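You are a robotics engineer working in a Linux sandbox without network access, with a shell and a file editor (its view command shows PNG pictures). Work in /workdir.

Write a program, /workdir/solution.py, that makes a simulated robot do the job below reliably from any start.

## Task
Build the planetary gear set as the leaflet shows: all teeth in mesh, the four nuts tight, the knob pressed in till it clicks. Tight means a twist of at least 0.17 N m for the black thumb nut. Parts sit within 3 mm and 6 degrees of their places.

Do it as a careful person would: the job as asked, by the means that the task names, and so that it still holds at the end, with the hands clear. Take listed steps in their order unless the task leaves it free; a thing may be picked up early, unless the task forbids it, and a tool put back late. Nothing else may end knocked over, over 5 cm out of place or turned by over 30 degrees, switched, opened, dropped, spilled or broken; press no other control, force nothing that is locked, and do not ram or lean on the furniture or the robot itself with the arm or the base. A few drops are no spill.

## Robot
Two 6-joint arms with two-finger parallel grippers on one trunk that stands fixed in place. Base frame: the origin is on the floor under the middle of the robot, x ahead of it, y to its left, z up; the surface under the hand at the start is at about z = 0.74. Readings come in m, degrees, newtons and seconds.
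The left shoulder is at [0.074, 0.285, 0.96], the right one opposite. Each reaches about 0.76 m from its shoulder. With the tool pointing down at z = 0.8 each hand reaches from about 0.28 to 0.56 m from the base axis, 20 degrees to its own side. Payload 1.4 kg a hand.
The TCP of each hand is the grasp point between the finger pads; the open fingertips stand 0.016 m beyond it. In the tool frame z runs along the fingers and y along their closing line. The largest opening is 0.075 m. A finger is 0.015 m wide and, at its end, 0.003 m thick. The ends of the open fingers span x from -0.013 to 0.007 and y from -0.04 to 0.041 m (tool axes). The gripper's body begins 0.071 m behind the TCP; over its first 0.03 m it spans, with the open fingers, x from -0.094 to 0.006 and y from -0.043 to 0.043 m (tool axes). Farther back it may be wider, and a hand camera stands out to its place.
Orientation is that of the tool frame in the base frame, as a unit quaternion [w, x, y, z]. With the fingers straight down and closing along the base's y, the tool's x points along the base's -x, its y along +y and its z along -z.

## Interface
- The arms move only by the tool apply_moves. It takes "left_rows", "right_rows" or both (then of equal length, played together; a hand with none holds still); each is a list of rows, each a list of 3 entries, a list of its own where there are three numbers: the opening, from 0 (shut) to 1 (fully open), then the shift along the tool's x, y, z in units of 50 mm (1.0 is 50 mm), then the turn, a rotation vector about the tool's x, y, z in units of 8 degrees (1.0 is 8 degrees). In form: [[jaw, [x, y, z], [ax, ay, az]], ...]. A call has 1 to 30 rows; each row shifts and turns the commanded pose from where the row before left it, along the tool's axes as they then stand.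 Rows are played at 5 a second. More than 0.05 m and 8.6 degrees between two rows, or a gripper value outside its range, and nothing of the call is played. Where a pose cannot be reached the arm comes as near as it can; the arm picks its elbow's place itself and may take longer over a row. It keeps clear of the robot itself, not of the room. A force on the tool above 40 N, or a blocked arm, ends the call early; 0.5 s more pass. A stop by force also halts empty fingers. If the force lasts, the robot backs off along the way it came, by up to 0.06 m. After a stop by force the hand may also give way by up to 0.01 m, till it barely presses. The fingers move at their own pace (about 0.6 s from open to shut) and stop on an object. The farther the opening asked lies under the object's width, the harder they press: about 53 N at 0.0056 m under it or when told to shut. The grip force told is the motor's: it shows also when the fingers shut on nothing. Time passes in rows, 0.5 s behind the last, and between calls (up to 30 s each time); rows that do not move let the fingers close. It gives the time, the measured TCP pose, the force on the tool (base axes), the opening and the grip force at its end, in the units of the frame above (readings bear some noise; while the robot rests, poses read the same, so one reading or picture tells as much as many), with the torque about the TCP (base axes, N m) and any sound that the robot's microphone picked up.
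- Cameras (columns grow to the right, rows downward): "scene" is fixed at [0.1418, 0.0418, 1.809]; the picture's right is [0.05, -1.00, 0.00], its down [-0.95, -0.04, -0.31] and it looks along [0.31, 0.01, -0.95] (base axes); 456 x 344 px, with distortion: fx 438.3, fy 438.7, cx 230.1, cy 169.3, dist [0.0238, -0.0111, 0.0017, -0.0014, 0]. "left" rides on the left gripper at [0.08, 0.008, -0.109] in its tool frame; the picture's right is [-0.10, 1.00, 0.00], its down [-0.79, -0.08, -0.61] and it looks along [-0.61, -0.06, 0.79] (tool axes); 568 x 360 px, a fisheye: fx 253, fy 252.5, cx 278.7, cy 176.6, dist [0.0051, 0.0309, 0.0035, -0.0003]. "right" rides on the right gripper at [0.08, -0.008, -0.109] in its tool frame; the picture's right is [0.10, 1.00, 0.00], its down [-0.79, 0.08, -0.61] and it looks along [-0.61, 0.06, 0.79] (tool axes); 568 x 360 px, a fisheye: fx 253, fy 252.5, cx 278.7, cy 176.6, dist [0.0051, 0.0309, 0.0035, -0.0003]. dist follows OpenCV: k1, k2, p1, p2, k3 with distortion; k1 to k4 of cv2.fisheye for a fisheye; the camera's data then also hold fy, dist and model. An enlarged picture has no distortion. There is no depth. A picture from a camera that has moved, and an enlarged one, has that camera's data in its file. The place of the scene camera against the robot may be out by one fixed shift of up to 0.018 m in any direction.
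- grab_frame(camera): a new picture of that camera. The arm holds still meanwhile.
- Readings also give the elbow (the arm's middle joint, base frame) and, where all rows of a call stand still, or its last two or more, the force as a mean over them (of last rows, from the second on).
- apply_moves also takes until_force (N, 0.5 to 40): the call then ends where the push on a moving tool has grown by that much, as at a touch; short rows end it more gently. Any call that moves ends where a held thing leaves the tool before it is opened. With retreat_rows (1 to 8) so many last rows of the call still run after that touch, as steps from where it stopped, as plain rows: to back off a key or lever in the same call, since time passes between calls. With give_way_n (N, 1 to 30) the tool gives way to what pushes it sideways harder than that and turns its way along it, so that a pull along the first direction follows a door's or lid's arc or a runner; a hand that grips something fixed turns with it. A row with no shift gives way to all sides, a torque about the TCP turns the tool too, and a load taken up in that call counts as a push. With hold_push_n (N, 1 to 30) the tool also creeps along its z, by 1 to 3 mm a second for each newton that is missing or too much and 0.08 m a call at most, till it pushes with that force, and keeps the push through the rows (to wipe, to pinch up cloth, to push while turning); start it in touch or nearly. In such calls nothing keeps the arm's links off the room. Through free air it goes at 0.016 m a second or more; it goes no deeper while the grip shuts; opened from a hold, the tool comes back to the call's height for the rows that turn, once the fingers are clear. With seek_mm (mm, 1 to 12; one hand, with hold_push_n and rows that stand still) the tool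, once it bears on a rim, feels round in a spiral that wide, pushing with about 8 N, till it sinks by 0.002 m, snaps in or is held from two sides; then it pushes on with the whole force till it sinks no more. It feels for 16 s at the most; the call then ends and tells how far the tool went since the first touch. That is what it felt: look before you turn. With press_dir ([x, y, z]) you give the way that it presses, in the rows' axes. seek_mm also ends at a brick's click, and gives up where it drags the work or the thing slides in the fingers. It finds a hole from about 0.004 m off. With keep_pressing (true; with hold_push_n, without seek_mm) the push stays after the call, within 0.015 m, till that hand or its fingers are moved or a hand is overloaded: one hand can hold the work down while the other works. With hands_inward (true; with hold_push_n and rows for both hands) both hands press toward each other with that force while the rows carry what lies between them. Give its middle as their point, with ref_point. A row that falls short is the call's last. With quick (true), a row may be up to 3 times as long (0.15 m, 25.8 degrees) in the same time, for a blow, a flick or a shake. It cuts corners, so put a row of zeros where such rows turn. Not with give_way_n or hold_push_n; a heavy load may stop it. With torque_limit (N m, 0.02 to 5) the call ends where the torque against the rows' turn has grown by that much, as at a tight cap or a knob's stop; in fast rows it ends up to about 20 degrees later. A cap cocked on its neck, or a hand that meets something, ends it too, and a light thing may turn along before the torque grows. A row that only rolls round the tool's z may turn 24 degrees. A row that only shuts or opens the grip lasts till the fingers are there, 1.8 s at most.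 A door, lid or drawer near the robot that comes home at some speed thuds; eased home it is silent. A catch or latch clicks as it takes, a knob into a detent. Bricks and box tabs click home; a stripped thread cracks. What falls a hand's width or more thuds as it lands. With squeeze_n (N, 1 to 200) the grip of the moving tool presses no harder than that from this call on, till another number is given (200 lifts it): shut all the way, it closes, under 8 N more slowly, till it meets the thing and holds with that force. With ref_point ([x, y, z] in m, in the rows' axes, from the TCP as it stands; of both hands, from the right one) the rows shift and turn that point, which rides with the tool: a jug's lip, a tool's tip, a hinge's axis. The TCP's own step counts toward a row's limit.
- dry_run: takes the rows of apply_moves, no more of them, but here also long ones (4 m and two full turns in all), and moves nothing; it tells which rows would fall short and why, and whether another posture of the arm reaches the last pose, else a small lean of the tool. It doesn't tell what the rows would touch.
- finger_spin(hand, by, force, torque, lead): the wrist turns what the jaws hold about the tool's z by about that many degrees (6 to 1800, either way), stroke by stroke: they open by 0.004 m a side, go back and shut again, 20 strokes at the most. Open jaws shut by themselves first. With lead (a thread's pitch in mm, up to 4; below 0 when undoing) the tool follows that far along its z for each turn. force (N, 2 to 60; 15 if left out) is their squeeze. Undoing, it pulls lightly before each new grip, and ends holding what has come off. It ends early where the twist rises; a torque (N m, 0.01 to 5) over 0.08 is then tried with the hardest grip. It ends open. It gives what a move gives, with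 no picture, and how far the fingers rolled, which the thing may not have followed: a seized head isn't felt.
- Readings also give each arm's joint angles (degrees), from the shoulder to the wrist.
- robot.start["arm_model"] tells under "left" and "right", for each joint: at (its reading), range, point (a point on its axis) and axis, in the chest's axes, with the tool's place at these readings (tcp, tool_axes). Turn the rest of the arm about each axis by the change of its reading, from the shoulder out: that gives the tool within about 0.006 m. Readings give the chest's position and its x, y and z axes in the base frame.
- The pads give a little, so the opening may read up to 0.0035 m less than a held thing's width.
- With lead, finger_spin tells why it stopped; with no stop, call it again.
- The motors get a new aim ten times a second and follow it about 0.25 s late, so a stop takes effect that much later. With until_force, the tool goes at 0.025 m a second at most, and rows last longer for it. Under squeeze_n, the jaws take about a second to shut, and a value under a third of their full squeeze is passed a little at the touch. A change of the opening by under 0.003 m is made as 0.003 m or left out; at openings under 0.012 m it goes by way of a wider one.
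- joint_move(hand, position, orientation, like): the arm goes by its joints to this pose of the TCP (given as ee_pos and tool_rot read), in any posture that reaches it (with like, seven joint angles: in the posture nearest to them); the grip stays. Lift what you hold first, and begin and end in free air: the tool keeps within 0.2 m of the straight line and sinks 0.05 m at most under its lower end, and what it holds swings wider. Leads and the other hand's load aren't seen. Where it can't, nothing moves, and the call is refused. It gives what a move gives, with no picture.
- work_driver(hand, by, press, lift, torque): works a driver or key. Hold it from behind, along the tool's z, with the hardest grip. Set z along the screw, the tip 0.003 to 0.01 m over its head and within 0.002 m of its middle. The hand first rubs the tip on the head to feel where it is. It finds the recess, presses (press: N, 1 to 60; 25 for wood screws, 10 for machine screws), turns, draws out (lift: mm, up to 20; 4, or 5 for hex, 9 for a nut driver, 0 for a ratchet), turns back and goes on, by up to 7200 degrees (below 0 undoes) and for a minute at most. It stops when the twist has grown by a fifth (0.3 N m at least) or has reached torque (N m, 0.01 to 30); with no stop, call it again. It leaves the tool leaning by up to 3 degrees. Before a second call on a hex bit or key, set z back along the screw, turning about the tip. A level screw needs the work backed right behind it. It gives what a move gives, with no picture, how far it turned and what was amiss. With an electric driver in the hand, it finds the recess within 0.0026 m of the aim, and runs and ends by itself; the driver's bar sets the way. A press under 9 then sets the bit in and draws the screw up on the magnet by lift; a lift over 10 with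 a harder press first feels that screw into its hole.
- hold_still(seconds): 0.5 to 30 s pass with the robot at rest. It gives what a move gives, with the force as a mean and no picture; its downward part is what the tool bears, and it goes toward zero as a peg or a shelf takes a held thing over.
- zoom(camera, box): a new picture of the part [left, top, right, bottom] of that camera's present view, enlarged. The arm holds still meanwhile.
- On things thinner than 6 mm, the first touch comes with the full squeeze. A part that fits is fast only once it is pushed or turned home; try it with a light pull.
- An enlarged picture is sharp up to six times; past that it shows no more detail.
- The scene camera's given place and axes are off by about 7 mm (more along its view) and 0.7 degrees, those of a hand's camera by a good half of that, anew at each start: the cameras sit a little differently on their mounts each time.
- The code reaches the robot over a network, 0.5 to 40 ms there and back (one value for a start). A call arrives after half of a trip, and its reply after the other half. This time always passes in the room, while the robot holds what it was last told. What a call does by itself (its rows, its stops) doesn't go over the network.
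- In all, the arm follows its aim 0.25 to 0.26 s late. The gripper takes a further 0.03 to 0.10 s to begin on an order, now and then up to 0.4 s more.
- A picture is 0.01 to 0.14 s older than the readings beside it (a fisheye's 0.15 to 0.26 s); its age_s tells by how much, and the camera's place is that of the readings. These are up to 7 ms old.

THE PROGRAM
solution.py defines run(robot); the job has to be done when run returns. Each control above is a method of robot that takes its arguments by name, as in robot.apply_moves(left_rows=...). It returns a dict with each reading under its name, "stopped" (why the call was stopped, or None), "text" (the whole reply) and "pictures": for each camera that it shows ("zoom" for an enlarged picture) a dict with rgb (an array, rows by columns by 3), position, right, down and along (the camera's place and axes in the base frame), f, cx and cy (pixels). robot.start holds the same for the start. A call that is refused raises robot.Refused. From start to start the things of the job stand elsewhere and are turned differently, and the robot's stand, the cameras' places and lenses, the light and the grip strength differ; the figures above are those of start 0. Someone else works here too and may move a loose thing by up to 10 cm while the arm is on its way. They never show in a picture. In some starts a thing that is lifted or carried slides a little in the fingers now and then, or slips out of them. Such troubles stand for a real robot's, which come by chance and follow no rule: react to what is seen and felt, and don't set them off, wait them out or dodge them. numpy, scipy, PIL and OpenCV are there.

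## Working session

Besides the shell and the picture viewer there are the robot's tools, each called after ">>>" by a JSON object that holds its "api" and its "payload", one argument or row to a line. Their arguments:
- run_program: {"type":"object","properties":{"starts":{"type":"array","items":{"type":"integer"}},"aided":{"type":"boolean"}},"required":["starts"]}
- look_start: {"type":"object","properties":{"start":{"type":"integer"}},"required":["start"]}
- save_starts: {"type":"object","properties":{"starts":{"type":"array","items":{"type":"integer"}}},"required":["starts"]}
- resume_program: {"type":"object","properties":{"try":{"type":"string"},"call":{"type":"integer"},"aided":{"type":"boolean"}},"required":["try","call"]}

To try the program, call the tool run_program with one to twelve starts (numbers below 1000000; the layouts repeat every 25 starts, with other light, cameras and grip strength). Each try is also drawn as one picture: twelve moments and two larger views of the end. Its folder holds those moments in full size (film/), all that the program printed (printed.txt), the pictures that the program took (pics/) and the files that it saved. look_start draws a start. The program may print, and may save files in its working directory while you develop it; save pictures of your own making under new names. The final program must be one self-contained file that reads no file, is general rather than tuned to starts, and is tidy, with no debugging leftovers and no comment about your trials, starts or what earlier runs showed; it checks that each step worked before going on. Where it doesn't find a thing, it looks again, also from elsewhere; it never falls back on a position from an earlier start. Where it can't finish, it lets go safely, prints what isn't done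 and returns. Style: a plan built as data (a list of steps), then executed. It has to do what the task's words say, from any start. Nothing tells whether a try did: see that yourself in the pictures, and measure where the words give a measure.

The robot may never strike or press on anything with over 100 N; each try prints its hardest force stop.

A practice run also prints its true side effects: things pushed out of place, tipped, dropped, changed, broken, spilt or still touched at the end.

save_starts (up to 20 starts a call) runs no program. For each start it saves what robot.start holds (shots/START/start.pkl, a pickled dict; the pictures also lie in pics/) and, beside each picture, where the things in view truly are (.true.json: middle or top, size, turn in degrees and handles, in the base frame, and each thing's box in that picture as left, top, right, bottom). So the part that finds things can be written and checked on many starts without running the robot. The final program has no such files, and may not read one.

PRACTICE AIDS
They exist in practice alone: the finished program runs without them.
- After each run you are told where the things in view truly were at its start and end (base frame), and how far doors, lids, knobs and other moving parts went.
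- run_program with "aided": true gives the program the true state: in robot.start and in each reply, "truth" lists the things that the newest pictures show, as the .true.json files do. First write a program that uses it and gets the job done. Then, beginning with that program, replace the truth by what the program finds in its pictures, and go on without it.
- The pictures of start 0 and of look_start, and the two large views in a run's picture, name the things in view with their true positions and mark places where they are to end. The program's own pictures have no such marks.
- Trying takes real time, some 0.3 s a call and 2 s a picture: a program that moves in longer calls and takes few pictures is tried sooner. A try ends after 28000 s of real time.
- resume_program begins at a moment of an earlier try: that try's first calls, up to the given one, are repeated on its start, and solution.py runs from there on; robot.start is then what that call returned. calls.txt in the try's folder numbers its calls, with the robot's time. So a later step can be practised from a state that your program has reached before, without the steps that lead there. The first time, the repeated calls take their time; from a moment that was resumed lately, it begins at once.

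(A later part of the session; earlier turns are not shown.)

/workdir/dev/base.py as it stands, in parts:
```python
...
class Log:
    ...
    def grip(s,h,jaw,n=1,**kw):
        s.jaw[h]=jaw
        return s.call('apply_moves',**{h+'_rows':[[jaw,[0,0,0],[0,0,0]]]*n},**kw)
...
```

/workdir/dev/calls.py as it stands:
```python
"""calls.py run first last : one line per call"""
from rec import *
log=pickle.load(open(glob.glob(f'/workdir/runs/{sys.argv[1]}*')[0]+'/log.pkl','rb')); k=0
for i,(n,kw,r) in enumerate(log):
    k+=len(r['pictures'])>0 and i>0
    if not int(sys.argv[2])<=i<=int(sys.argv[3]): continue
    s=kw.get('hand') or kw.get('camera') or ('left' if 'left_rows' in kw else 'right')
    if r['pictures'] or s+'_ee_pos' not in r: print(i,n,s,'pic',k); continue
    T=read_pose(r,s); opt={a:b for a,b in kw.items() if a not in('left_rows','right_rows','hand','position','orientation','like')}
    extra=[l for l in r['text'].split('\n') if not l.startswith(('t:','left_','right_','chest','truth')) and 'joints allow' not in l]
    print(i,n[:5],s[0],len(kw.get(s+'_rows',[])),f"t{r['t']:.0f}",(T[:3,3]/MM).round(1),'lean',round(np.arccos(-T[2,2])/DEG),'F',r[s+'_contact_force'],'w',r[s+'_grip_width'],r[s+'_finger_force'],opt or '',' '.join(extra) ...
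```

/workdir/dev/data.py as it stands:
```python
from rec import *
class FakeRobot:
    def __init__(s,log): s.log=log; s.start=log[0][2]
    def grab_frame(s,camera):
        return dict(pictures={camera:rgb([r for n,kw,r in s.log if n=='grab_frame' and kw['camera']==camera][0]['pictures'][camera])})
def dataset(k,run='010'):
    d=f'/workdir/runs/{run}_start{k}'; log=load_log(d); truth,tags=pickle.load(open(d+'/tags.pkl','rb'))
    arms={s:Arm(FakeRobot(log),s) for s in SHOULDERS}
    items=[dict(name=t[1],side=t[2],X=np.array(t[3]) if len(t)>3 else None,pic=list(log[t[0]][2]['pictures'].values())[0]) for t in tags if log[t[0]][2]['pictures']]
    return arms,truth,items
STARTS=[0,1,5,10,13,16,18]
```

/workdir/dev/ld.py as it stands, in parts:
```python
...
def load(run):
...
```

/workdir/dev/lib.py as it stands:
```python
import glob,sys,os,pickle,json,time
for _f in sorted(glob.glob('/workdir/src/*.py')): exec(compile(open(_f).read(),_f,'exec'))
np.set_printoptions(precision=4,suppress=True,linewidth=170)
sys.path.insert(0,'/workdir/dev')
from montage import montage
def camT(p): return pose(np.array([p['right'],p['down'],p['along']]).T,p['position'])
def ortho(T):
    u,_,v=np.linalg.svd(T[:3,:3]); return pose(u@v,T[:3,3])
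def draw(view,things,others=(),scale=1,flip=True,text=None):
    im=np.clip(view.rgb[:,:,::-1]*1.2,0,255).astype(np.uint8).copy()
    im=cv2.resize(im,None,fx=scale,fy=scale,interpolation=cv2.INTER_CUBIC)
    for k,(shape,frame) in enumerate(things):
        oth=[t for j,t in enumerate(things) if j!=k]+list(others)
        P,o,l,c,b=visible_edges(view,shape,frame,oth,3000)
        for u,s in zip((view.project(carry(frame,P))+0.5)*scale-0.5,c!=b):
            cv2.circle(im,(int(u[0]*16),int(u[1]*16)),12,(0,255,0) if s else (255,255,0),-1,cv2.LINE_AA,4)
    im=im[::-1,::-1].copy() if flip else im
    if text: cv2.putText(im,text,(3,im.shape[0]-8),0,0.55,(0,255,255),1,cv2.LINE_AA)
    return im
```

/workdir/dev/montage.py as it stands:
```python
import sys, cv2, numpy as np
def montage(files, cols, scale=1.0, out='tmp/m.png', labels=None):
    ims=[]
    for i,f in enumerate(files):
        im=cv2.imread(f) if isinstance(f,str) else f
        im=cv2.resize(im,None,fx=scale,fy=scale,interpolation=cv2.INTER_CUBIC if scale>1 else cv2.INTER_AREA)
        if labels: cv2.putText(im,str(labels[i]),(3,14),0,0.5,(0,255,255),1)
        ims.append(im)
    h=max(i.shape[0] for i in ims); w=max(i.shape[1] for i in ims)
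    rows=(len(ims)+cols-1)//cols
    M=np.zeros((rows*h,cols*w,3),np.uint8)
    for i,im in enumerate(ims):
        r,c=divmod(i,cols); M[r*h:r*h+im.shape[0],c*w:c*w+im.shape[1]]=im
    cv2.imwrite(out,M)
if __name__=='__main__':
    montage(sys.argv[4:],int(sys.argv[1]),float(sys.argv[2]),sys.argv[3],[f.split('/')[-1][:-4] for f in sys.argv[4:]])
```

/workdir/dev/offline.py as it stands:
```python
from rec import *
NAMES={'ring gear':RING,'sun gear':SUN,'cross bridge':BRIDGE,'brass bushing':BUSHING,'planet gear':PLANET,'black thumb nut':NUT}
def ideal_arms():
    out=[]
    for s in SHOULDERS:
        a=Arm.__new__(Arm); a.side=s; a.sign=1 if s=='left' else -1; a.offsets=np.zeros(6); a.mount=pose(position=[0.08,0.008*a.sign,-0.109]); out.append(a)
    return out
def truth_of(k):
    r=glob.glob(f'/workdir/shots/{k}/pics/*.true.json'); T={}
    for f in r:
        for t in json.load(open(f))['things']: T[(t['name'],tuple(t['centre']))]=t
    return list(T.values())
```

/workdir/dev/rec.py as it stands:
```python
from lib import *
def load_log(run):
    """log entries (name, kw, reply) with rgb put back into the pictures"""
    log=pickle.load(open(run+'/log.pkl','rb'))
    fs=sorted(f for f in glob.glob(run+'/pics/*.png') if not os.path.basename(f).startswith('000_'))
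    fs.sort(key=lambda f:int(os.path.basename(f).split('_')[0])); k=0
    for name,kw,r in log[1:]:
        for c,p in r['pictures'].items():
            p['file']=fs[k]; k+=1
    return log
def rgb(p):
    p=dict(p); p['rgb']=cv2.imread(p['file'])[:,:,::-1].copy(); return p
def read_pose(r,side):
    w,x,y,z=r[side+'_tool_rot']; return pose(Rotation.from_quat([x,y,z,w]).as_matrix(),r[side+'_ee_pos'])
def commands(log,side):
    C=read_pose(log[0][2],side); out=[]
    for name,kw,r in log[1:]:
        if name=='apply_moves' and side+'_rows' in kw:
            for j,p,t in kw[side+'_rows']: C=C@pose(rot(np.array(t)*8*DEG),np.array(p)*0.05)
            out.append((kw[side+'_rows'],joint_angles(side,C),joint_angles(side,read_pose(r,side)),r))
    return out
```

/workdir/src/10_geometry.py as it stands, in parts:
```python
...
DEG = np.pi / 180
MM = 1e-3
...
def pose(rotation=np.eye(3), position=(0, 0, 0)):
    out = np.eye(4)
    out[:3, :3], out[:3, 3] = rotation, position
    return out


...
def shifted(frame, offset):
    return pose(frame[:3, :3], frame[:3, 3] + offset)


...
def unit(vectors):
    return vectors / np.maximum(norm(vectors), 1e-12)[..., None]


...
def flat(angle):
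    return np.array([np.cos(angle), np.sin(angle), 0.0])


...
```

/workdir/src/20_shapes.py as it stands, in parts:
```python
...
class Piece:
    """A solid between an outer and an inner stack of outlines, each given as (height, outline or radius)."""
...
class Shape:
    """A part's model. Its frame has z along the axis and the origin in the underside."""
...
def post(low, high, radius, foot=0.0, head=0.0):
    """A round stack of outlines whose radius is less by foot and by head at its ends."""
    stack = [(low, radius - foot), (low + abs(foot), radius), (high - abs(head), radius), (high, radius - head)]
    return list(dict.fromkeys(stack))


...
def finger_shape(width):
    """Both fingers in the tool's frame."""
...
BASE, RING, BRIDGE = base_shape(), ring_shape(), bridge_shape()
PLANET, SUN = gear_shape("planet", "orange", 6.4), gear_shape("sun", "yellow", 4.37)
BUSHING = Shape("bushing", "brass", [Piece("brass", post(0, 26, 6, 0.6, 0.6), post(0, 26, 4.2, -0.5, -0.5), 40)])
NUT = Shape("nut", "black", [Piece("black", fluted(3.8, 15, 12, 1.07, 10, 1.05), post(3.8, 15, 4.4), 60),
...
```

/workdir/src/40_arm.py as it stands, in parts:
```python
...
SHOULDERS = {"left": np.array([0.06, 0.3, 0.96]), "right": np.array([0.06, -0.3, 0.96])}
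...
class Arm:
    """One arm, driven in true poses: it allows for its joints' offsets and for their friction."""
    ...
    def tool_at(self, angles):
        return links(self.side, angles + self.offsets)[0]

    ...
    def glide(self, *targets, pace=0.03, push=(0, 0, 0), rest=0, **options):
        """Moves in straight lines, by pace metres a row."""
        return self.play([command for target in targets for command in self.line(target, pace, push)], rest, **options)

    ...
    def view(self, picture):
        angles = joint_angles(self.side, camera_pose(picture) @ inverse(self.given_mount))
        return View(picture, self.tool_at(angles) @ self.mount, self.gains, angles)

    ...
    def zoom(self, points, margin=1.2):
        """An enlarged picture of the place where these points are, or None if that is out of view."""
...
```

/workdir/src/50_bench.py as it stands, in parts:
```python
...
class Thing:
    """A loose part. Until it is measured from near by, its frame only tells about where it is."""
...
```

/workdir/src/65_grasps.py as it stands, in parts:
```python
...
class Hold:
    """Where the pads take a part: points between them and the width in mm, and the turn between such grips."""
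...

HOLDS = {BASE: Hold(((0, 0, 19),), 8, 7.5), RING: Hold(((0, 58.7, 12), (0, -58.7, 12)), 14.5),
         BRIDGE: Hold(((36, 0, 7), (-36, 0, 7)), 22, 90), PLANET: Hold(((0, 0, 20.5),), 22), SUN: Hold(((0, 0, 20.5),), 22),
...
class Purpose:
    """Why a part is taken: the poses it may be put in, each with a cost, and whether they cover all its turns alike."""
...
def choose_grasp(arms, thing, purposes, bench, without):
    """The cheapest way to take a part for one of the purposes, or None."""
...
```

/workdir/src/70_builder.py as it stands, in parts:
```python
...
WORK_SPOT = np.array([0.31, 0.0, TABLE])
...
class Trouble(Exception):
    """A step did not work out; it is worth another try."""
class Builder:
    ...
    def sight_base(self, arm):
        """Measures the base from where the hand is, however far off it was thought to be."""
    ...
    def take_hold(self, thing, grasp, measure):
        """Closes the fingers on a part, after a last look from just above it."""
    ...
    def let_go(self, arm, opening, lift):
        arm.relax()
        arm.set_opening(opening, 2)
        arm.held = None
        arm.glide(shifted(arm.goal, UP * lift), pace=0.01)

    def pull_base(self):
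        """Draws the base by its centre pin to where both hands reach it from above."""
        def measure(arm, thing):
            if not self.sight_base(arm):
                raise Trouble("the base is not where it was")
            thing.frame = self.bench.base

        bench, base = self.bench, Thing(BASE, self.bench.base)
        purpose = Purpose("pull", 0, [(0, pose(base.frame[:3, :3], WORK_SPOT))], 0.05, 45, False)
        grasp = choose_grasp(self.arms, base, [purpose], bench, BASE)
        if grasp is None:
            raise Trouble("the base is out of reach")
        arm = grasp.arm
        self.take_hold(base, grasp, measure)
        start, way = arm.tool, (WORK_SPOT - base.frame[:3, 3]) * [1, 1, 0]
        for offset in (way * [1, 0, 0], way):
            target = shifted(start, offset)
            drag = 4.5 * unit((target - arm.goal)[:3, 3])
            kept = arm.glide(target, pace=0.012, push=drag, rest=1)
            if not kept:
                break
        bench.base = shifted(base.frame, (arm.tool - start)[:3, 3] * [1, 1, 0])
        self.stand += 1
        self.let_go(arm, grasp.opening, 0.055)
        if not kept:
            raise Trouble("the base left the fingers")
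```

>>> {"api": "run_program", "payload": {
  "starts": [1,3,5,10,13,16],
  "aided": true
}}

```text
start 1: the program ran to its end; ended at 265 s after 145 calls; force stops 0; side effects: none; picture: runs/014_start1/film.png
truly, at the start (base frame, m): gear base middle [0.525, 0.148, 0.769], turned 57.0 degrees; ring gear middle [0.503, 0.563, 0.754], turned 79.0 degrees; sun gear middle [0.456, 0.337, 0.758], turned 1.0 degrees; cross bridge middle [0.507, 0.42, 0.751], turned -9.0 degrees; brass bushing middle [0.475, -0.085, 0.759], turned -56.0 degrees; planet gear middle [0.596, -0.013, 0.757], turned -91.0 degrees; brass bushing middle [0.505, 0.019, 0.759], turned 21.0 degrees; planet gear middle [0.527, -0.085, 0.758], turned 100.0 degrees; brass bushing middle [0.523, -0.037, 0.759], turned -113.0 degrees; planet gear middle [0.533, -0.226, 0.758], turned 22.0 degrees; brass bushing middle [0.547, -0.278, 0.753], turned 10.0 degrees; planet gear middle [0.441, -0.21, 0.758], turned -137.0 degrees; black thumb nut middle [0.597, -0.23, 0.75], turned 156.0 degrees; black thumb nut middle [0.449, -0.05, 0.753], turned 93.0 degrees; black thumb nut middle [0.418, -0.279, 0.75], turned -159.0 degrees; black thumb nut middle [0.459, -0.144, 0.753], turned 96.0 degrees
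truly, at the end (base frame, m): gear base middle [0.308, 0.041, 0.769], turned 54.0 degrees; ring gear middle [0.503, 0.563, 0.754], turned 79.0 degrees; sun gear middle [0.456, 0.337, 0.758], turned 1.0 degrees; cross bridge middle [0.507, 0.42, 0.751], turned -9.0 degrees; brass bushing middle [0.475, -0.085, 0.759], turned -56.0 degrees; planet gear middle [0.596, -0.013, 0.757], turned -91.0 degrees; brass bushing middle [0.505, 0.019, 0.759], turned 21.0 degrees; planet gear middle [0.527, -0.085, 0.758], turned 100.0 degrees; brass bushing middle [0.523, -0.037, 0.759], turned -113.0 degrees; planet gear middle [0.533, -0.226, 0.758], turned 22.0 degrees; brass bushing middle [0.547, -0.278, 0.753], turned 10.0 degrees; planet gear middle [0.441, -0.21, 0.758], turned -137.0 degrees; black thumb nut middle [0.597, -0.23, 0.75], turned 156.0 degrees; black thumb nut middle [0.449, -0.05, 0.753], turned 93.0 degrees; black thumb nut middle [0.418, -0.279, 0.75], turned -159.0 degrees; black thumb nut middle [0.459, -0.144, 0.753], turned 96.0 degrees
cal1 6 [0.55 0.65 0.85 0.14 0.07 0.12] base err [4.7 1.2]
pulled [0.3086 0.0317 0.7391] -34
cal2 16 [0.73 0.77 0.86 0.21 0.18 0.12] [0.3081 0.0428 0.7403] [-0.1 -0.4  1.6 -1.8 -0.7 -0.3] [-1.  -0.   1.6 -0.9 -1.3  4.5]
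sag [ 0.01  0.15  0.19 -0.06 -0.    0.42] [-0.13  0.01 -0.37  0.33 -0.15 -0.1 ] short 0
calls 146 wall 331 cpu 60

start 3: the program ran to its end; ended at 255 s after 144 calls; force stops 0; side effects: none; picture: runs/014_start3/film.png
truly, at the start (base frame, m): gear base middle [0.485, 0.043, 0.769], turned -86.0 degrees; ring gear middle [0.509, 0.467, 0.754], turned 128.0 degrees; sun gear middle [0.439, 0.21, 0.758], turned -88.0 degrees; cross bridge middle [0.56, 0.263, 0.751], turned 162.0 degrees; brass bushing middle [0.517, -0.356, 0.759], turned 3.0 degrees; planet gear middle [0.566, -0.073, 0.758], turned -179.0 degrees; brass bushing middle [0.609, -0.292, 0.746], turned 89.0 degrees; planet gear middle [0.538, -0.18, 0.758], turned -12.0 degrees; brass bushing middle [0.521, -0.308, 0.759], turned -91.0 degrees; planet gear middle [0.426, -0.18, 0.758], turned 47.0 degrees; brass bushing middle [0.461, -0.291, 0.759], turned -153.0 degrees; planet gear middle [0.577, -0.349, 0.758], turned -39.0 degrees; black thumb nut middle [0.432, -0.079, 0.753], turned -44.0 degrees; black thumb nut middle [0.477, -0.346, 0.753], turned 64.0 degrees; black thumb nut middle [0.482, -0.197, 0.753], turned 83.0 degrees; black thumb nut middle [0.433, -0.328, 0.753], turned -90.0 degrees
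truly, at the end (base frame, m): gear base middle [0.324, 0.006, 0.769], turned -27.0 degrees; ring gear middle [0.509, 0.467, 0.754], turned 128.0 degrees; sun gear middle [0.439, 0.21, 0.758], turned -88.0 degrees; cross bridge middle [0.56, 0.263, 0.751], turned 162.0 degrees; brass bushing middle [0.517, -0.356, 0.759], turned 3.0 degrees; planet gear middle [0.566, -0.073, 0.758], turned -179.0 degrees; brass bushing middle [0.609, -0.292, 0.746], turned 89.0 degrees; planet gear middle [0.538, -0.18, 0.758], turned -12.0 degrees; brass bushing middle [0.521, -0.308, 0.759], turned -91.0 degrees; planet gear middle [0.426, -0.18, 0.758], turned 47.0 degrees; brass bushing middle [0.461, -0.291, 0.759], turned -153.0 degrees; planet gear middle [0.577, -0.349, 0.758], turned -39.0 degrees; black thumb nut middle [0.432, -0.079, 0.753], turned -44.0 degrees; black thumb nut middle [0.477, -0.346, 0.753], turned 64.0 degrees; black thumb nut middle [0.482, -0.197, 0.753], turned 83.0 degrees; black thumb nut middle [0.422, -0.3, 0.753], turned -87.0 degrees
cal1 6 [0.66 0.59 0.67 0.11 0.08 0.23] base err [ 0.6 -8.4]
pulled [ 0.3171 -0.0009  0.7397] 3
cal2 16 [0.81 0.98 0.72 0.14 0.18 0.27] [ 0.3208 -0.0033  0.7397] [-1.1 -0.1  1.3 -1.9  0.1 -2.7] [-1.   0.3  1.3  1.1  1.4 -2.3]
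sag [ 0.08 -0.36  0.36 -0.18  0.    0.22] [-0.08 -0.1   0.01 -0.04 -0.03 -0.02] short 0
calls 145 wall 316 cpu 60

start 5: the program ran to its end; ended at 269 s after 145 calls; force stops 0; side effects: none; picture: runs/014_start5/film.png
truly, at the start (base frame, m): gear base middle [0.5, 0.0, 0.769], turned -90.0 degrees; ring gear middle [0.52, 0.386, 0.754], turned -69.0 degrees; sun gear middle [0.449, 0.131, 0.758], turned -129.0 degrees; cross bridge middle [0.535, 0.2, 0.751], turned -92.0 degrees; brass bushing middle [0.481, -0.221, 0.759], turned 21.0 degrees; planet gear middle [0.582, -0.126, 0.758], turned -138.0 degrees; brass bushing middle [0.428, -0.136, 0.759], turned -77.0 degrees; planet gear middle [0.578, -0.19, 0.758], turned 175.0 degrees; brass bushing middle [0.516, -0.098, 0.746], turned 178.0 degrees; planet gear middle [0.555, -0.306, 0.758], turned -68.0 degrees; brass bushing middle [0.489, -0.256, 0.759], turned 35.0 degrees; planet gear middle [0.547, -0.405, 0.758], turned 55.0 degrees; black thumb nut middle [0.441, -0.231, 0.753], turned 111.0 degrees; black thumb nut middle [0.487, -0.439, 0.751], turned -166.0 degrees; black thumb nut middle [0.443, -0.332, 0.753], turned -5.0 degrees; black thumb nut middle [0.405, -0.429, 0.748], turned -171.0 degrees
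truly, at the end (base frame, m): gear base middle [0.314, -0.009, 0.769], turned -33.0 degrees; ring gear middle [0.52, 0.386, 0.754], turned -69.0 degrees; sun gear middle [0.449, 0.131, 0.758], turned -129.0 degrees; cross bridge middle [0.535, 0.2, 0.751], turned -92.0 degrees; brass bushing middle [0.481, -0.221, 0.759], turned 21.0 degrees; planet gear middle [0.582, -0.126, 0.758], turned -138.0 degrees; brass bushing middle [0.428, -0.136, 0.759], turned -77.0 degrees; planet gear middle [0.578, -0.19, 0.758], turned 175.0 degrees; brass bushing middle [0.516, -0.098, 0.746], turned 178.0 degrees; planet gear middle [0.555, -0.306, 0.758], turned -68.0 degrees; brass bushing middle [0.489, -0.256, 0.759], turned 35.0 degrees; planet gear middle [0.547, -0.405, 0.758], turned 55.0 degrees; black thumb nut middle [0.441, -0.231, 0.753], turned 111.0 degrees; black thumb nut middle [0.487, -0.439, 0.751], turned -166.0 degrees; black thumb nut middle [0.443, -0.332, 0.753], turned -5.0 degrees; black thumb nut middle [0.405, -0.429, 0.748], turned -171.0 degrees
cal1 6 [0.48 0.75 0.47 0.14 0.15 0.15] base err [9.5 3.2]
pulled [ 0.3156 -0.0067  0.7396] 0
cal2 16 [0.68 0.89 0.38 0.1  0.21 0.19] [ 0.3228 -0.0067  0.7401] [ 0.  -0.1  1.1 -2.5 -2.1 -1.3] [ 0.9 -0.   0.9 -3.3  2.1  3.1]
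sag [-0.4  -0.08 -0.26  0.85  0.05  0.07] [-0.11  0.11 -0.15 -0.15 -0.01 -0.28] short 0
calls 146 wall 333 cpu 60

start 10: the program ran to its end; ended at 256 s after 140 calls; force stops 0; side effects: none; picture: runs/014_start10/film.png
truly, at the start (base frame, m): gear base middle [0.585, 0.05, 0.769], turned -90.0 degrees; ring gear middle [0.542, 0.428, 0.754], turned 11.0 degrees; sun gear middle [0.499, 0.201, 0.758], turned 73.0 degrees; cross bridge middle [0.595, 0.253, 0.751], turned -100.0 degrees; brass bushing middle [0.57, -0.128, 0.759], turned 26.0 degrees; planet gear middle [0.602, -0.066, 0.757], turned 148.0 degrees; brass bushing middle [0.512, -0.244, 0.759], turned 145.0 degrees; planet gear middle [0.624, -0.201, 0.758], turned -94.0 degrees; brass bushing middle [0.481, -0.232, 0.759], turned -73.0 degrees; planet gear middle [0.493, -0.137, 0.758], turned -139.0 degrees; brass bushing middle [0.532, -0.087, 0.759], turned 87.0 degrees; planet gear middle [0.645, -0.373, 0.756], turned 82.0 degrees; black thumb nut middle [0.473, -0.298, 0.753], turned -118.0 degrees; black thumb nut middle [0.488, -0.05, 0.751], turned 171.0 degrees; black thumb nut middle [0.538, -0.292, 0.753], turned 81.0 degrees; black thumb nut middle [0.511, -0.377, 0.75], turned 117.0 degrees
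truly, at the end (base frame, m): gear base middle [0.324, 0.019, 0.769], turned -75.0 degrees; ring gear middle [0.542, 0.428, 0.754], turned 11.0 degrees; sun gear middle [0.499, 0.201, 0.758], turned 73.0 degrees; cross bridge middle [0.595, 0.253, 0.751], turned -100.0 degrees; brass bushing middle [0.57, -0.128, 0.759], turned 26.0 degrees; planet gear middle [0.602, -0.066, 0.757], turned 148.0 degrees; brass bushing middle [0.512, -0.244, 0.759], turned 145.0 degrees; planet gear middle [0.624, -0.201, 0.758], turned -93.0 degrees; brass bushing middle [0.481, -0.232, 0.759], turned -73.0 degrees; planet gear middle [0.493, -0.137, 0.758], turned -139.0 degrees; brass bushing middle [0.532, -0.087, 0.759], turned 87.0 degrees; planet gear middle [0.724, -0.336, 0.752], turned 121.0 degrees; black thumb nut middle [0.473, -0.298, 0.753], turned -118.0 degrees; black thumb nut middle [0.488, -0.05, 0.751], turned 171.0 degrees; black thumb nut middle [0.538, -0.292, 0.753], turned 81.0 degrees; black thumb nut middle [0.511, -0.377, 0.75], turned 117.0 degrees
cal1 6 [0.39 1.05 0.99 0.16 0.05 0.19] base err [-1.5 -0.7]
pulled [0.3098 0.0206 0.7397] 0
cal2 16 [0.67 1.03 0.87 0.16 0.21 0.23] [0.3225 0.0196 0.7402] [ 1.   0.1  1.2 -0.2  1.2 -0.4] [ 0.6  0.3  1.2 -1.   1.5  1.8]
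sag [-0.11  0.   -0.24  0.27  0.01 -0.22] [-0.15  0.4  -0.14  0.11 -0.08 -0.26] short 0
calls 141 wall 321 cpu 58

start 13: the program ran to its end; ended at 108 s after 56 calls; force stops 0; side effects: none; picture: runs/014_start13/film.png
truly, at the start (base frame, m): gear base middle [0.517, 0.093, 0.769], turned -91.0 degrees; ring gear middle [0.526, 0.442, 0.754], turned -90.0 degrees; sun gear middle [0.504, 0.221, 0.758], turned 174.0 degrees; cross bridge middle [0.563, 0.31, 0.751], turned -77.0 degrees; brass bushing middle [0.564, -0.272, 0.759], turned -113.0 degrees; planet gear middle [0.551, -0.067, 0.758], turned -90.0 degrees; brass bushing middle [0.451, -0.111, 0.759], turned -105.0 degrees; planet gear middle [0.551, -0.139, 0.758], turned -79.0 degrees; brass bushing middle [0.493, -0.011, 0.753], turned -145.0 degrees; planet gear middle [0.568, -0.211, 0.758], turned -179.0 degrees; brass bushing middle [0.527, -0.214, 0.759], turned -124.0 degrees; planet gear middle [0.565, -0.317, 0.758], turned -91.0 degrees; black thumb nut middle [0.462, -0.072, 0.753], turned 77.0 degrees; black thumb nut middle [0.431, -0.19, 0.753], turned 170.0 degrees; black thumb nut middle [0.488, -0.32, 0.753], turned -67.0 degrees; black thumb nut middle [0.441, -0.254, 0.753], turned -61.0 degrees
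truly, at the end (base frame, m): gear base middle [0.359, 0.098, 0.769], turned -36.0 degrees; ring gear middle [0.526, 0.442, 0.754], turned -90.0 degrees; sun gear middle [0.504, 0.221, 0.758], turned 174.0 degrees; cross bridge middle [0.563, 0.31, 0.751], turned -77.0 degrees; brass bushing middle [0.564, -0.272, 0.759], turned -113.0 degrees; planet gear middle [0.551, -0.067, 0.758], turned -90.0 degrees; brass bushing middle [0.451, -0.111, 0.759], turned -105.0 degrees; planet gear middle [0.551, -0.139, 0.758], turned -79.0 degrees; brass bushing middle [0.493, -0.011, 0.753], turned -145.0 degrees; planet gear middle [0.568, -0.211, 0.758], turned -179.0 degrees; brass bushing middle [0.527, -0.214, 0.759], turned -124.0 degrees; planet gear middle [0.565, -0.317, 0.758], turned -91.0 degrees; black thumb nut middle [0.462, -0.072, 0.753], turned 77.0 degrees; black thumb nut middle [0.431, -0.19, 0.753], turned 170.0 degrees; black thumb nut middle [0.488, -0.32, 0.753], turned -67.0 degrees; black thumb nut middle [0.441, -0.254, 0.753], turned -61.0 degrees
cal1 6 [0.46 0.75 0.59 0.11 0.04 0.15] base err [5.2 2.2]
Traceback (most recent call last):
  File "solution.py", line 1391, in run
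    _main(rec)
    ~~~~~^^^^^
  File "solution.py", line 1345, in experiment
    b.pull_base(); print('pulled',bench.base[:3,3],round(spin(bench.base)/DEG))
    ~~~~~~~~~~~^^
  File "solution.py", line 1318, in pull_base
    raise Trouble("the base left the fingers")
<run_path>.Trouble: the base left the fingers

calls 57 wall 140 cpu 27

start 16: the program ran to its end; ended at 260 s after 141 calls; force stops 0; side effects: none; picture: runs/014_start16/film.png
truly, at the start (base frame, m): gear base middle [0.506, 0.158, 0.769], turned -102.0 degrees; ring gear middle [0.548, 0.496, 0.754], turned 95.0 degrees; sun gear middle [0.443, 0.351, 0.758], turned 70.0 degrees; cross bridge middle [0.537, 0.345, 0.751], turned -90.0 degrees; brass bushing middle [0.499, -0.03, 0.759], turned -114.0 degrees; planet gear middle [0.561, 0.018, 0.758], turned -62.0 degrees; brass bushing middle [0.461, -0.125, 0.759], turned 39.0 degrees; planet gear middle [0.546, -0.085, 0.758], turned -79.0 degrees; brass bushing middle [0.496, -0.071, 0.759], turned 155.0 degrees; planet gear middle [0.523, -0.21, 0.758], turned 1.0 degrees; brass bushing middle [0.601, -0.255, 0.746], turned 90.0 degrees; planet gear middle [0.465, 0.029, 0.758], turned -95.0 degrees; black thumb nut middle [0.457, -0.033, 0.753], turned -90.0 degrees; black thumb nut middle [0.413, 0.037, 0.75], turned -106.0 degrees; black thumb nut middle [0.518, -0.153, 0.753], turned -150.0 degrees; black thumb nut middle [0.424, -0.228, 0.753], turned -90.0 degrees
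truly, at the end (base frame, m): gear base middle [0.31, 0.022, 0.769], turned -106.0 degrees; ring gear middle [0.548, 0.496, 0.754], turned 95.0 degrees; sun gear middle [0.443, 0.351, 0.758], turned 70.0 degrees; cross bridge middle [0.537, 0.345, 0.751], turned -90.0 degrees; brass bushing middle [0.499, -0.03, 0.759], turned -114.0 degrees; planet gear middle [0.561, 0.018, 0.758], turned -62.0 degrees; brass bushing middle [0.461, -0.125, 0.759], turned 39.0 degrees; planet gear middle [0.546, -0.085, 0.758], turned -79.0 degrees; brass bushing middle [0.496, -0.071, 0.759], turned 155.0 degrees; planet gear middle [0.523, -0.21, 0.758], turned 1.0 degrees; brass bushing middle [0.601, -0.255, 0.746], turned 90.0 degrees; planet gear middle [0.465, 0.029, 0.758], turned -95.0 degrees; black thumb nut middle [0.457, -0.033, 0.753], turned -90.0 degrees; black thumb nut middle [0.413, 0.037, 0.75], turned -106.0 degrees; black thumb nut middle [0.518, -0.153, 0.753], turned -150.0 degrees; black thumb nut middle [0.424, -0.228, 0.753], turned -90.0 degrees
cal1 6 [0.58 0.5  0.81 0.12 0.06 0.12] base err [ 0.7 12.9]
pulled [0.312  0.0263 0.7385] -9
cal2 16 [0.77 0.85 0.74 0.22 0.22 0.11] [0.3125 0.0333 0.7401] [ 1.5 -0.   1.2  0.1 -1.2  1.7] [ 2.2  0.4  0.5 -3.7  1.9  3.4]
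sag [ 0.27 -0.39  0.72 -0.02  0.03  0.21] [ 0.14  0.31 -0.05  0.04 -0.02  0.02] short 0
calls 142 wall 308 cpu 58
```

```bash
cd /workdir && export OMP_NUM_THREADS=1 OPENBLAS_NUM_THREADS=1; python dev/calls.py 014_start13 47 56; python dev/calls.py 014_start5 47 56; ls runs/014_start13/film; python - <<'E'
import sys,glob,cv2; sys.path.insert(0,'dev')
from montage import montage
fs=sorted(glob.glob('runs/014_start13/film/*.png'))
z=sorted(glob.glob('runs/014_start13/pics/*zoom.png'))
montage([cv2.resize(cv2.imread(f),(600,450)) for f in fs[-4:-2]]+[cv2.resize(cv2.imread(z[-1])[::-1,::-1],(450,450))],3,1,'tmp/m.png')
E
```

```text
47 apply l 24 t93 [521.2  91.7 794.3] lean 9 F [0.5, 0.4, 0.4] w 0.0239 0.0  
48 zoom left pic 22
49 apply l 4 t97 [518.2  91.7 771.4] lean 8 F [-2.4, 1.5, 1.5] w 0.0239 0.2  
50 apply l 2 t98 [522.2  90.2 772.2] lean 9 F [1.6, -1.0, -0.5] w 0.0239 0.2  
51 apply l 2 t99 [517.9  92.2 771.6] lean 8 F [-2.3, 0.0, 0.3] w 0.0239 0.1  
52 apply l 1 t100 [517.9  92.4 771.8] lean 8 F [-0.2, 0.2, 0.0] w 0.0073 58.8 {'squeeze_n': 200} 
53 apply l 19 t104 [332.5 107.1 777.5] lean 9 F [0.2, 0.7, -0.3] w 0.0 45.5  stopped in row 18 (left hand): the held thing left the tool; the commanded pose is now the measured one
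54 apply l 1 t105 [331.1 106.9 777.4] lean 9 F [0.6, 0.1, 0.7] w 0.0 45.5  
55 apply l 2 t106 [338.3 113.7 779.4] lean 9 F [2.5, 3.1, 1.9] w 0.0208 0.0  
56 apply l 6 t108 [329.9 109.7 831.8] lean 8 F [0.8, -0.7, 0.1] w 0.0239 0.1  
47 apply l 26 t98 [497.1   5.2 793.2] lean 14 F [-0.9, 1.5, 1.1] w 0.024 0.0  
48 zoom left pic 22
49 apply l 4 t102 [498.6   2.8 771.5] lean 14 F [-2.0, 1.7, 0.1] w 0.024 0.1  
50 apply l 2 t103 [499.2   2.8 771.3] lean 14 F [-1.1, 1.0, -0.4] w 0.024 0.0  
51 apply l 2 t104 [499.1   3.2 771.4] lean 14 F [0.0, -0.1, 0.0] w 0.024 0.0  
52 apply l 1 t105 [499.3   3.7 771.5] lean 14 F [2.1, -0.5, 1.2] w 0.0072 54.4 {'squeeze_n': 200} 
53 apply l 18 t109 [313.1  13.3 770.7] lean 15 F [6.9, 1.2, 1.9] w 0.0076 54.7  
54 apply l 3 t110 [306.3  -2.3 771.4] lean 16 F [-0.4, 4.1, -2.7] w 0.0074 54.9  
55 apply l 1 t111 [307.3  -0.8 771.4] lean 15 F [0.4, 0.1, -0.3] w 0.0074 55.2  
56 apply l 2 t112 [309.8   0.4 772.4] lean 16 F [1.5, -0.4, -0.5] w 0.0244 0.1  
00_0s.png
01_7s.png
02_19s.png
03_29s.png
04_40s.png
05_49s.png
06_64s.png
07_71s.png
08_88s.png
09_93s.png
10_104s.png
11_108s.png
```

View /workdir/tmp/m.png

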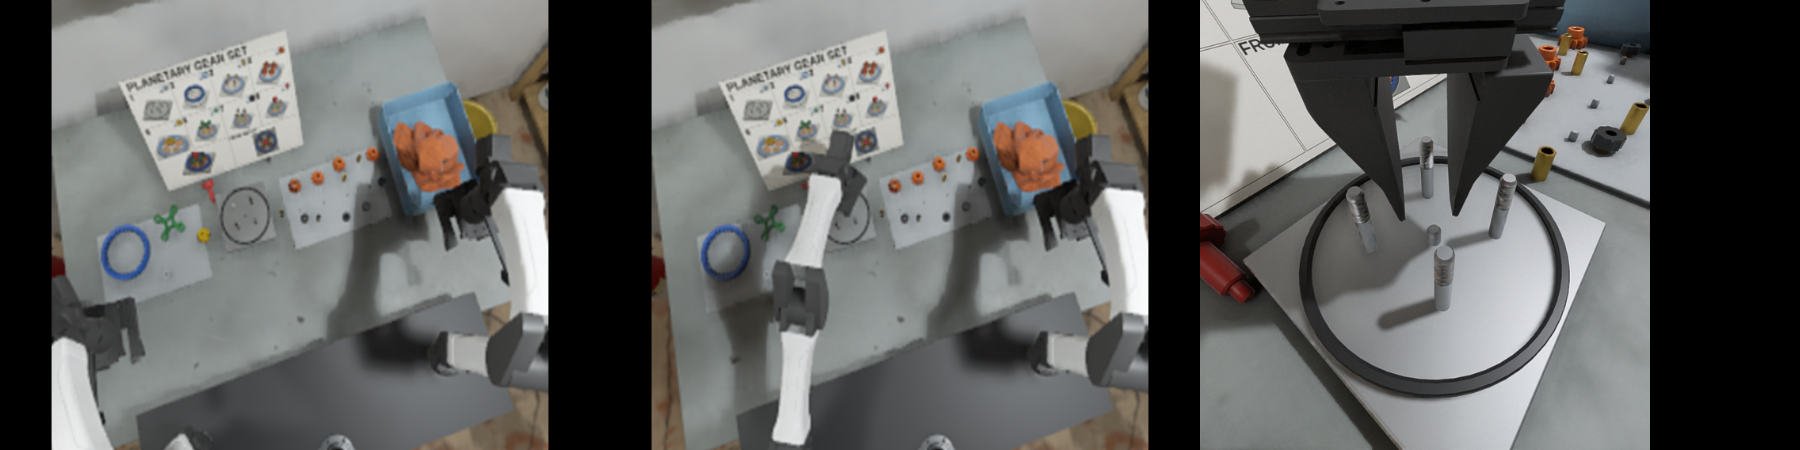

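```bash
cd /workdir && export OMP_NUM_THREADS=1 OPENBLAS_NUM_THREADS=1; cd dev; cat > t_lag.py <<'E'
from rec import *
np.set_printoptions(precision=2,suppress=True,linewidth=190,sign=' ',floatmode='fixed')
for run,side in (('014_start13','left'),('012_start0','right'),('014_start16','left')):
    log=pickle.load(open(f'/workdir/runs/{run}/log.pkl','rb')); cs=commands(log,side)
    k=[i for i,c in enumerate(cs) if c[0][0][0]==0][0]; print(run)
    for i in range(k-4,k):
        rows,c,q,r=cs[i]; print(len(rows),'dcmd',(c-cs[i-1][1])/DEG,'dq',(q-cs[i-1][2])/DEG,'lag',(c-q)/DEG)
E
python t_lag.py
```

```text
014_start13
24 dcmd [-46.17  68.50 -66.45  -8.45   3.34  -0.21] dq [-46.13  67.10 -65.76  -8.72   3.10   0.34] lag [-0.11  0.94 -0.34  0.41  0.13  0.18]
4 dcmd [-0.13  1.00  3.28 -4.14 -0.05 -1.29] dq [-0.05  1.50  2.32 -3.16  0.05 -0.95] lag [-0.19  0.45  0.62 -0.57  0.03 -0.15]
2 dcmd [ 0.10 -0.00 -0.56 -0.19 -0.46  0.06] dq [-0.03  0.30 -0.79 -0.31 -0.25 -0.15] lag [-0.05  0.16  0.85 -0.45 -0.19  0.05]
2 dcmd [-0.00 -0.00 -0.58  1.58 -0.00 -0.00] dq [-0.04  0.11 -0.03  1.07 -0.10  0.11] lag [-0.01  0.05  0.30  0.05 -0.09 -0.06]
012_start0
19 dcmd [ 40.73  38.18 -39.74  -8.67  10.42  46.37] dq [ 40.80  36.40 -39.11  -8.42  10.32  45.99] lag [ 0.12  1.32 -0.95  0.51  0.25  0.37]
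6 dcmd [-0.07  1.32  5.12 -6.10  0.16  0.37] dq [-0.06  1.78  3.73 -4.94  0.18  0.32] lag [ 0.11  0.86  0.44 -0.65  0.24  0.42]
2 dcmd [ 0.00 -0.02 -0.65  0.65  0.57  0.29] dq [ 0.08  0.03  0.21  0.22  0.40  0.07] lag [ 0.03  0.81 -0.42 -0.22  0.41  0.64]
2 dcmd [-0.38 -0.00 -0.13 -0.55 -1.12 -0.33] dq [-0.22  0.23 -0.14 -1.03 -0.45  0.10] lag [-0.13  0.58 -0.41  0.26 -0.26  0.20]
014_start16
21 dcmd [-40.65  62.65 -54.43  -7.45   0.57  14.14] dq [-40.43  61.06 -54.10  -6.96   0.29  14.57] lag [-0.17  0.87  0.09  0.01  0.22  0.10]
5 dcmd [-0.53  0.90  4.01 -5.36 -0.75 -1.34] dq [-0.50  1.16  3.55 -5.14 -0.55 -0.86] lag [-0.20  0.60  0.55 -0.22  0.02 -0.39]
2 dcmd [ 0.14 -0.00 -0.48  0.95  0.75 -0.14] dq [-0.00  0.04  0.07  0.62  0.26 -0.41] lag [-0.06  0.57 -0.00  0.11  0.51 -0.12]
2 dcmd [ 0.00 -0.00 -0.02 -0.66 -0.08  0.83] dq [-0.03  0.35 -0.58 -0.09  0.16  0.64] lag [-0.04  0.22  0.56 -0.45  0.27  0.07]
```

```bash
cd /workdir
python - <<'E'
p='/workdir/src/20_shapes.py'; s=open(p).read()
s=s.replace('''BUSHING = Shape(''','''STUD = Shape("stud", "steel", [Piece("steel", post(0, 59, 4, 0, 1.2))])
STUDS = [36 * MM * flat((k + 0.5) * np.pi / 2) for k in range(4)]
BUSHING = Shape(''')
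open(p,'w').write(s)
p='/workdir/src/65_grasps.py'; s=open(p).read()
s=s.replace("BASE: Hold(((0, 0, 19),), 8, 7.5)","STUD: Hold(((0, 0, 27),), 8)")
open(p,'w').write(s)
p='/workdir/src/70_builder.py'; s=open(p).read()
a=s.index("    def pull_base(self):")
s=s[:a]+'''    def pull_base(self):
        """Draws the base by its nearest stud to where both hands reach it from above."""
        def measure(arm, thing):
            if not self.sight_base(arm):
                raise Trouble("the base is not where it was")
            thing.frame = bench.base @ pose(position=spot)

        bench, way = self.bench, (WORK_SPOT - self.bench.base[:3, 3]) * [1, 1, 0]
        spot = max(STUDS, key=lambda stud: way @ bench.base[:3, :3] @ stud)
        stud, end = Thing(STUD, bench.base @ pose(position=spot)), WORK_SPOT + 0.032 * unit(way)
        purpose = Purpose("pull", 0, [(0, pose(stud.frame[:3, :3], end))], 0.05, 45, False)
        grasp = choose_grasp(self.arms, stud, [purpose], bench, BASE)
        if grasp is None:
            raise Trouble("the base is out of reach")
        arm = grasp.arm
        self.take_hold(stud, grasp, measure)
        start, way = arm.tool, (end - stud.frame[:3, 3]) * [1, 1, 0]
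        for offset in (way * [0.85, 0, 0], way):
            target = shifted(start, offset)
            if not arm.glide(target, pace=0.012, push=4.5 * unit((target - arm.goal)[:3, 3]), rest=1):
                break
        bench.base = shifted(bench.base, (arm.tool - start)[:3, 3] * [1, 1, 0])
        self.stand += 1
        self.let_go(arm, grasp.opening, 0.05)


'''
open(p,'w').write(s)
E
cat > dev/data2.py <<'E'
from offline import *
from data import FakeRobot
RUNS={0:'012',1:'014',3:'014',5:'014',10:'014',16:'014'}
def dataset(k):
    d=f'/workdir/runs/{RUNS[k]}_start{k}'; log=load_log(d); truth,data,cal,base0,base1=pickle.load(open(d+'/tags.pkl','rb'))
    arms={s:Arm(FakeRobot(log),s) for s in SHOULDERS}
    for s,a in arms.items(): a.offsets,a.mount,a.gains=cal[s]
    items=[]
    for name,side,q,i,w,*X in data:
        a=arms[side]; v=a.view(rgb(list(log[i][2]['pictures'].values())[0]))
        items.append(dict(name=name,side=side,view=v,fingers=(finger_shape(0.075),a.tool_at(v.angles)),X=X[0] if X else None))
    return arms,truth,items,base0,base1
E
cat > dev/t_look.py <<'E'
from data2 import *
ims=[]
for k in (5,16):
    arms,truth,items,b0,b1=dataset(k)
    ims+=[np.clip(it['view'].rgb*1.2,0,255).astype(np.uint8)[::-1,::-1,::-1].copy() for it in items if it['name']!='survey']
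montage(ims,11,0.3,'/workdir/tmp/m.png')
E
export OMP_NUM_THREADS=1 OPENBLAS_NUM_THREADS=1; cd dev; python t_look.py
```

```text
(no output)
```

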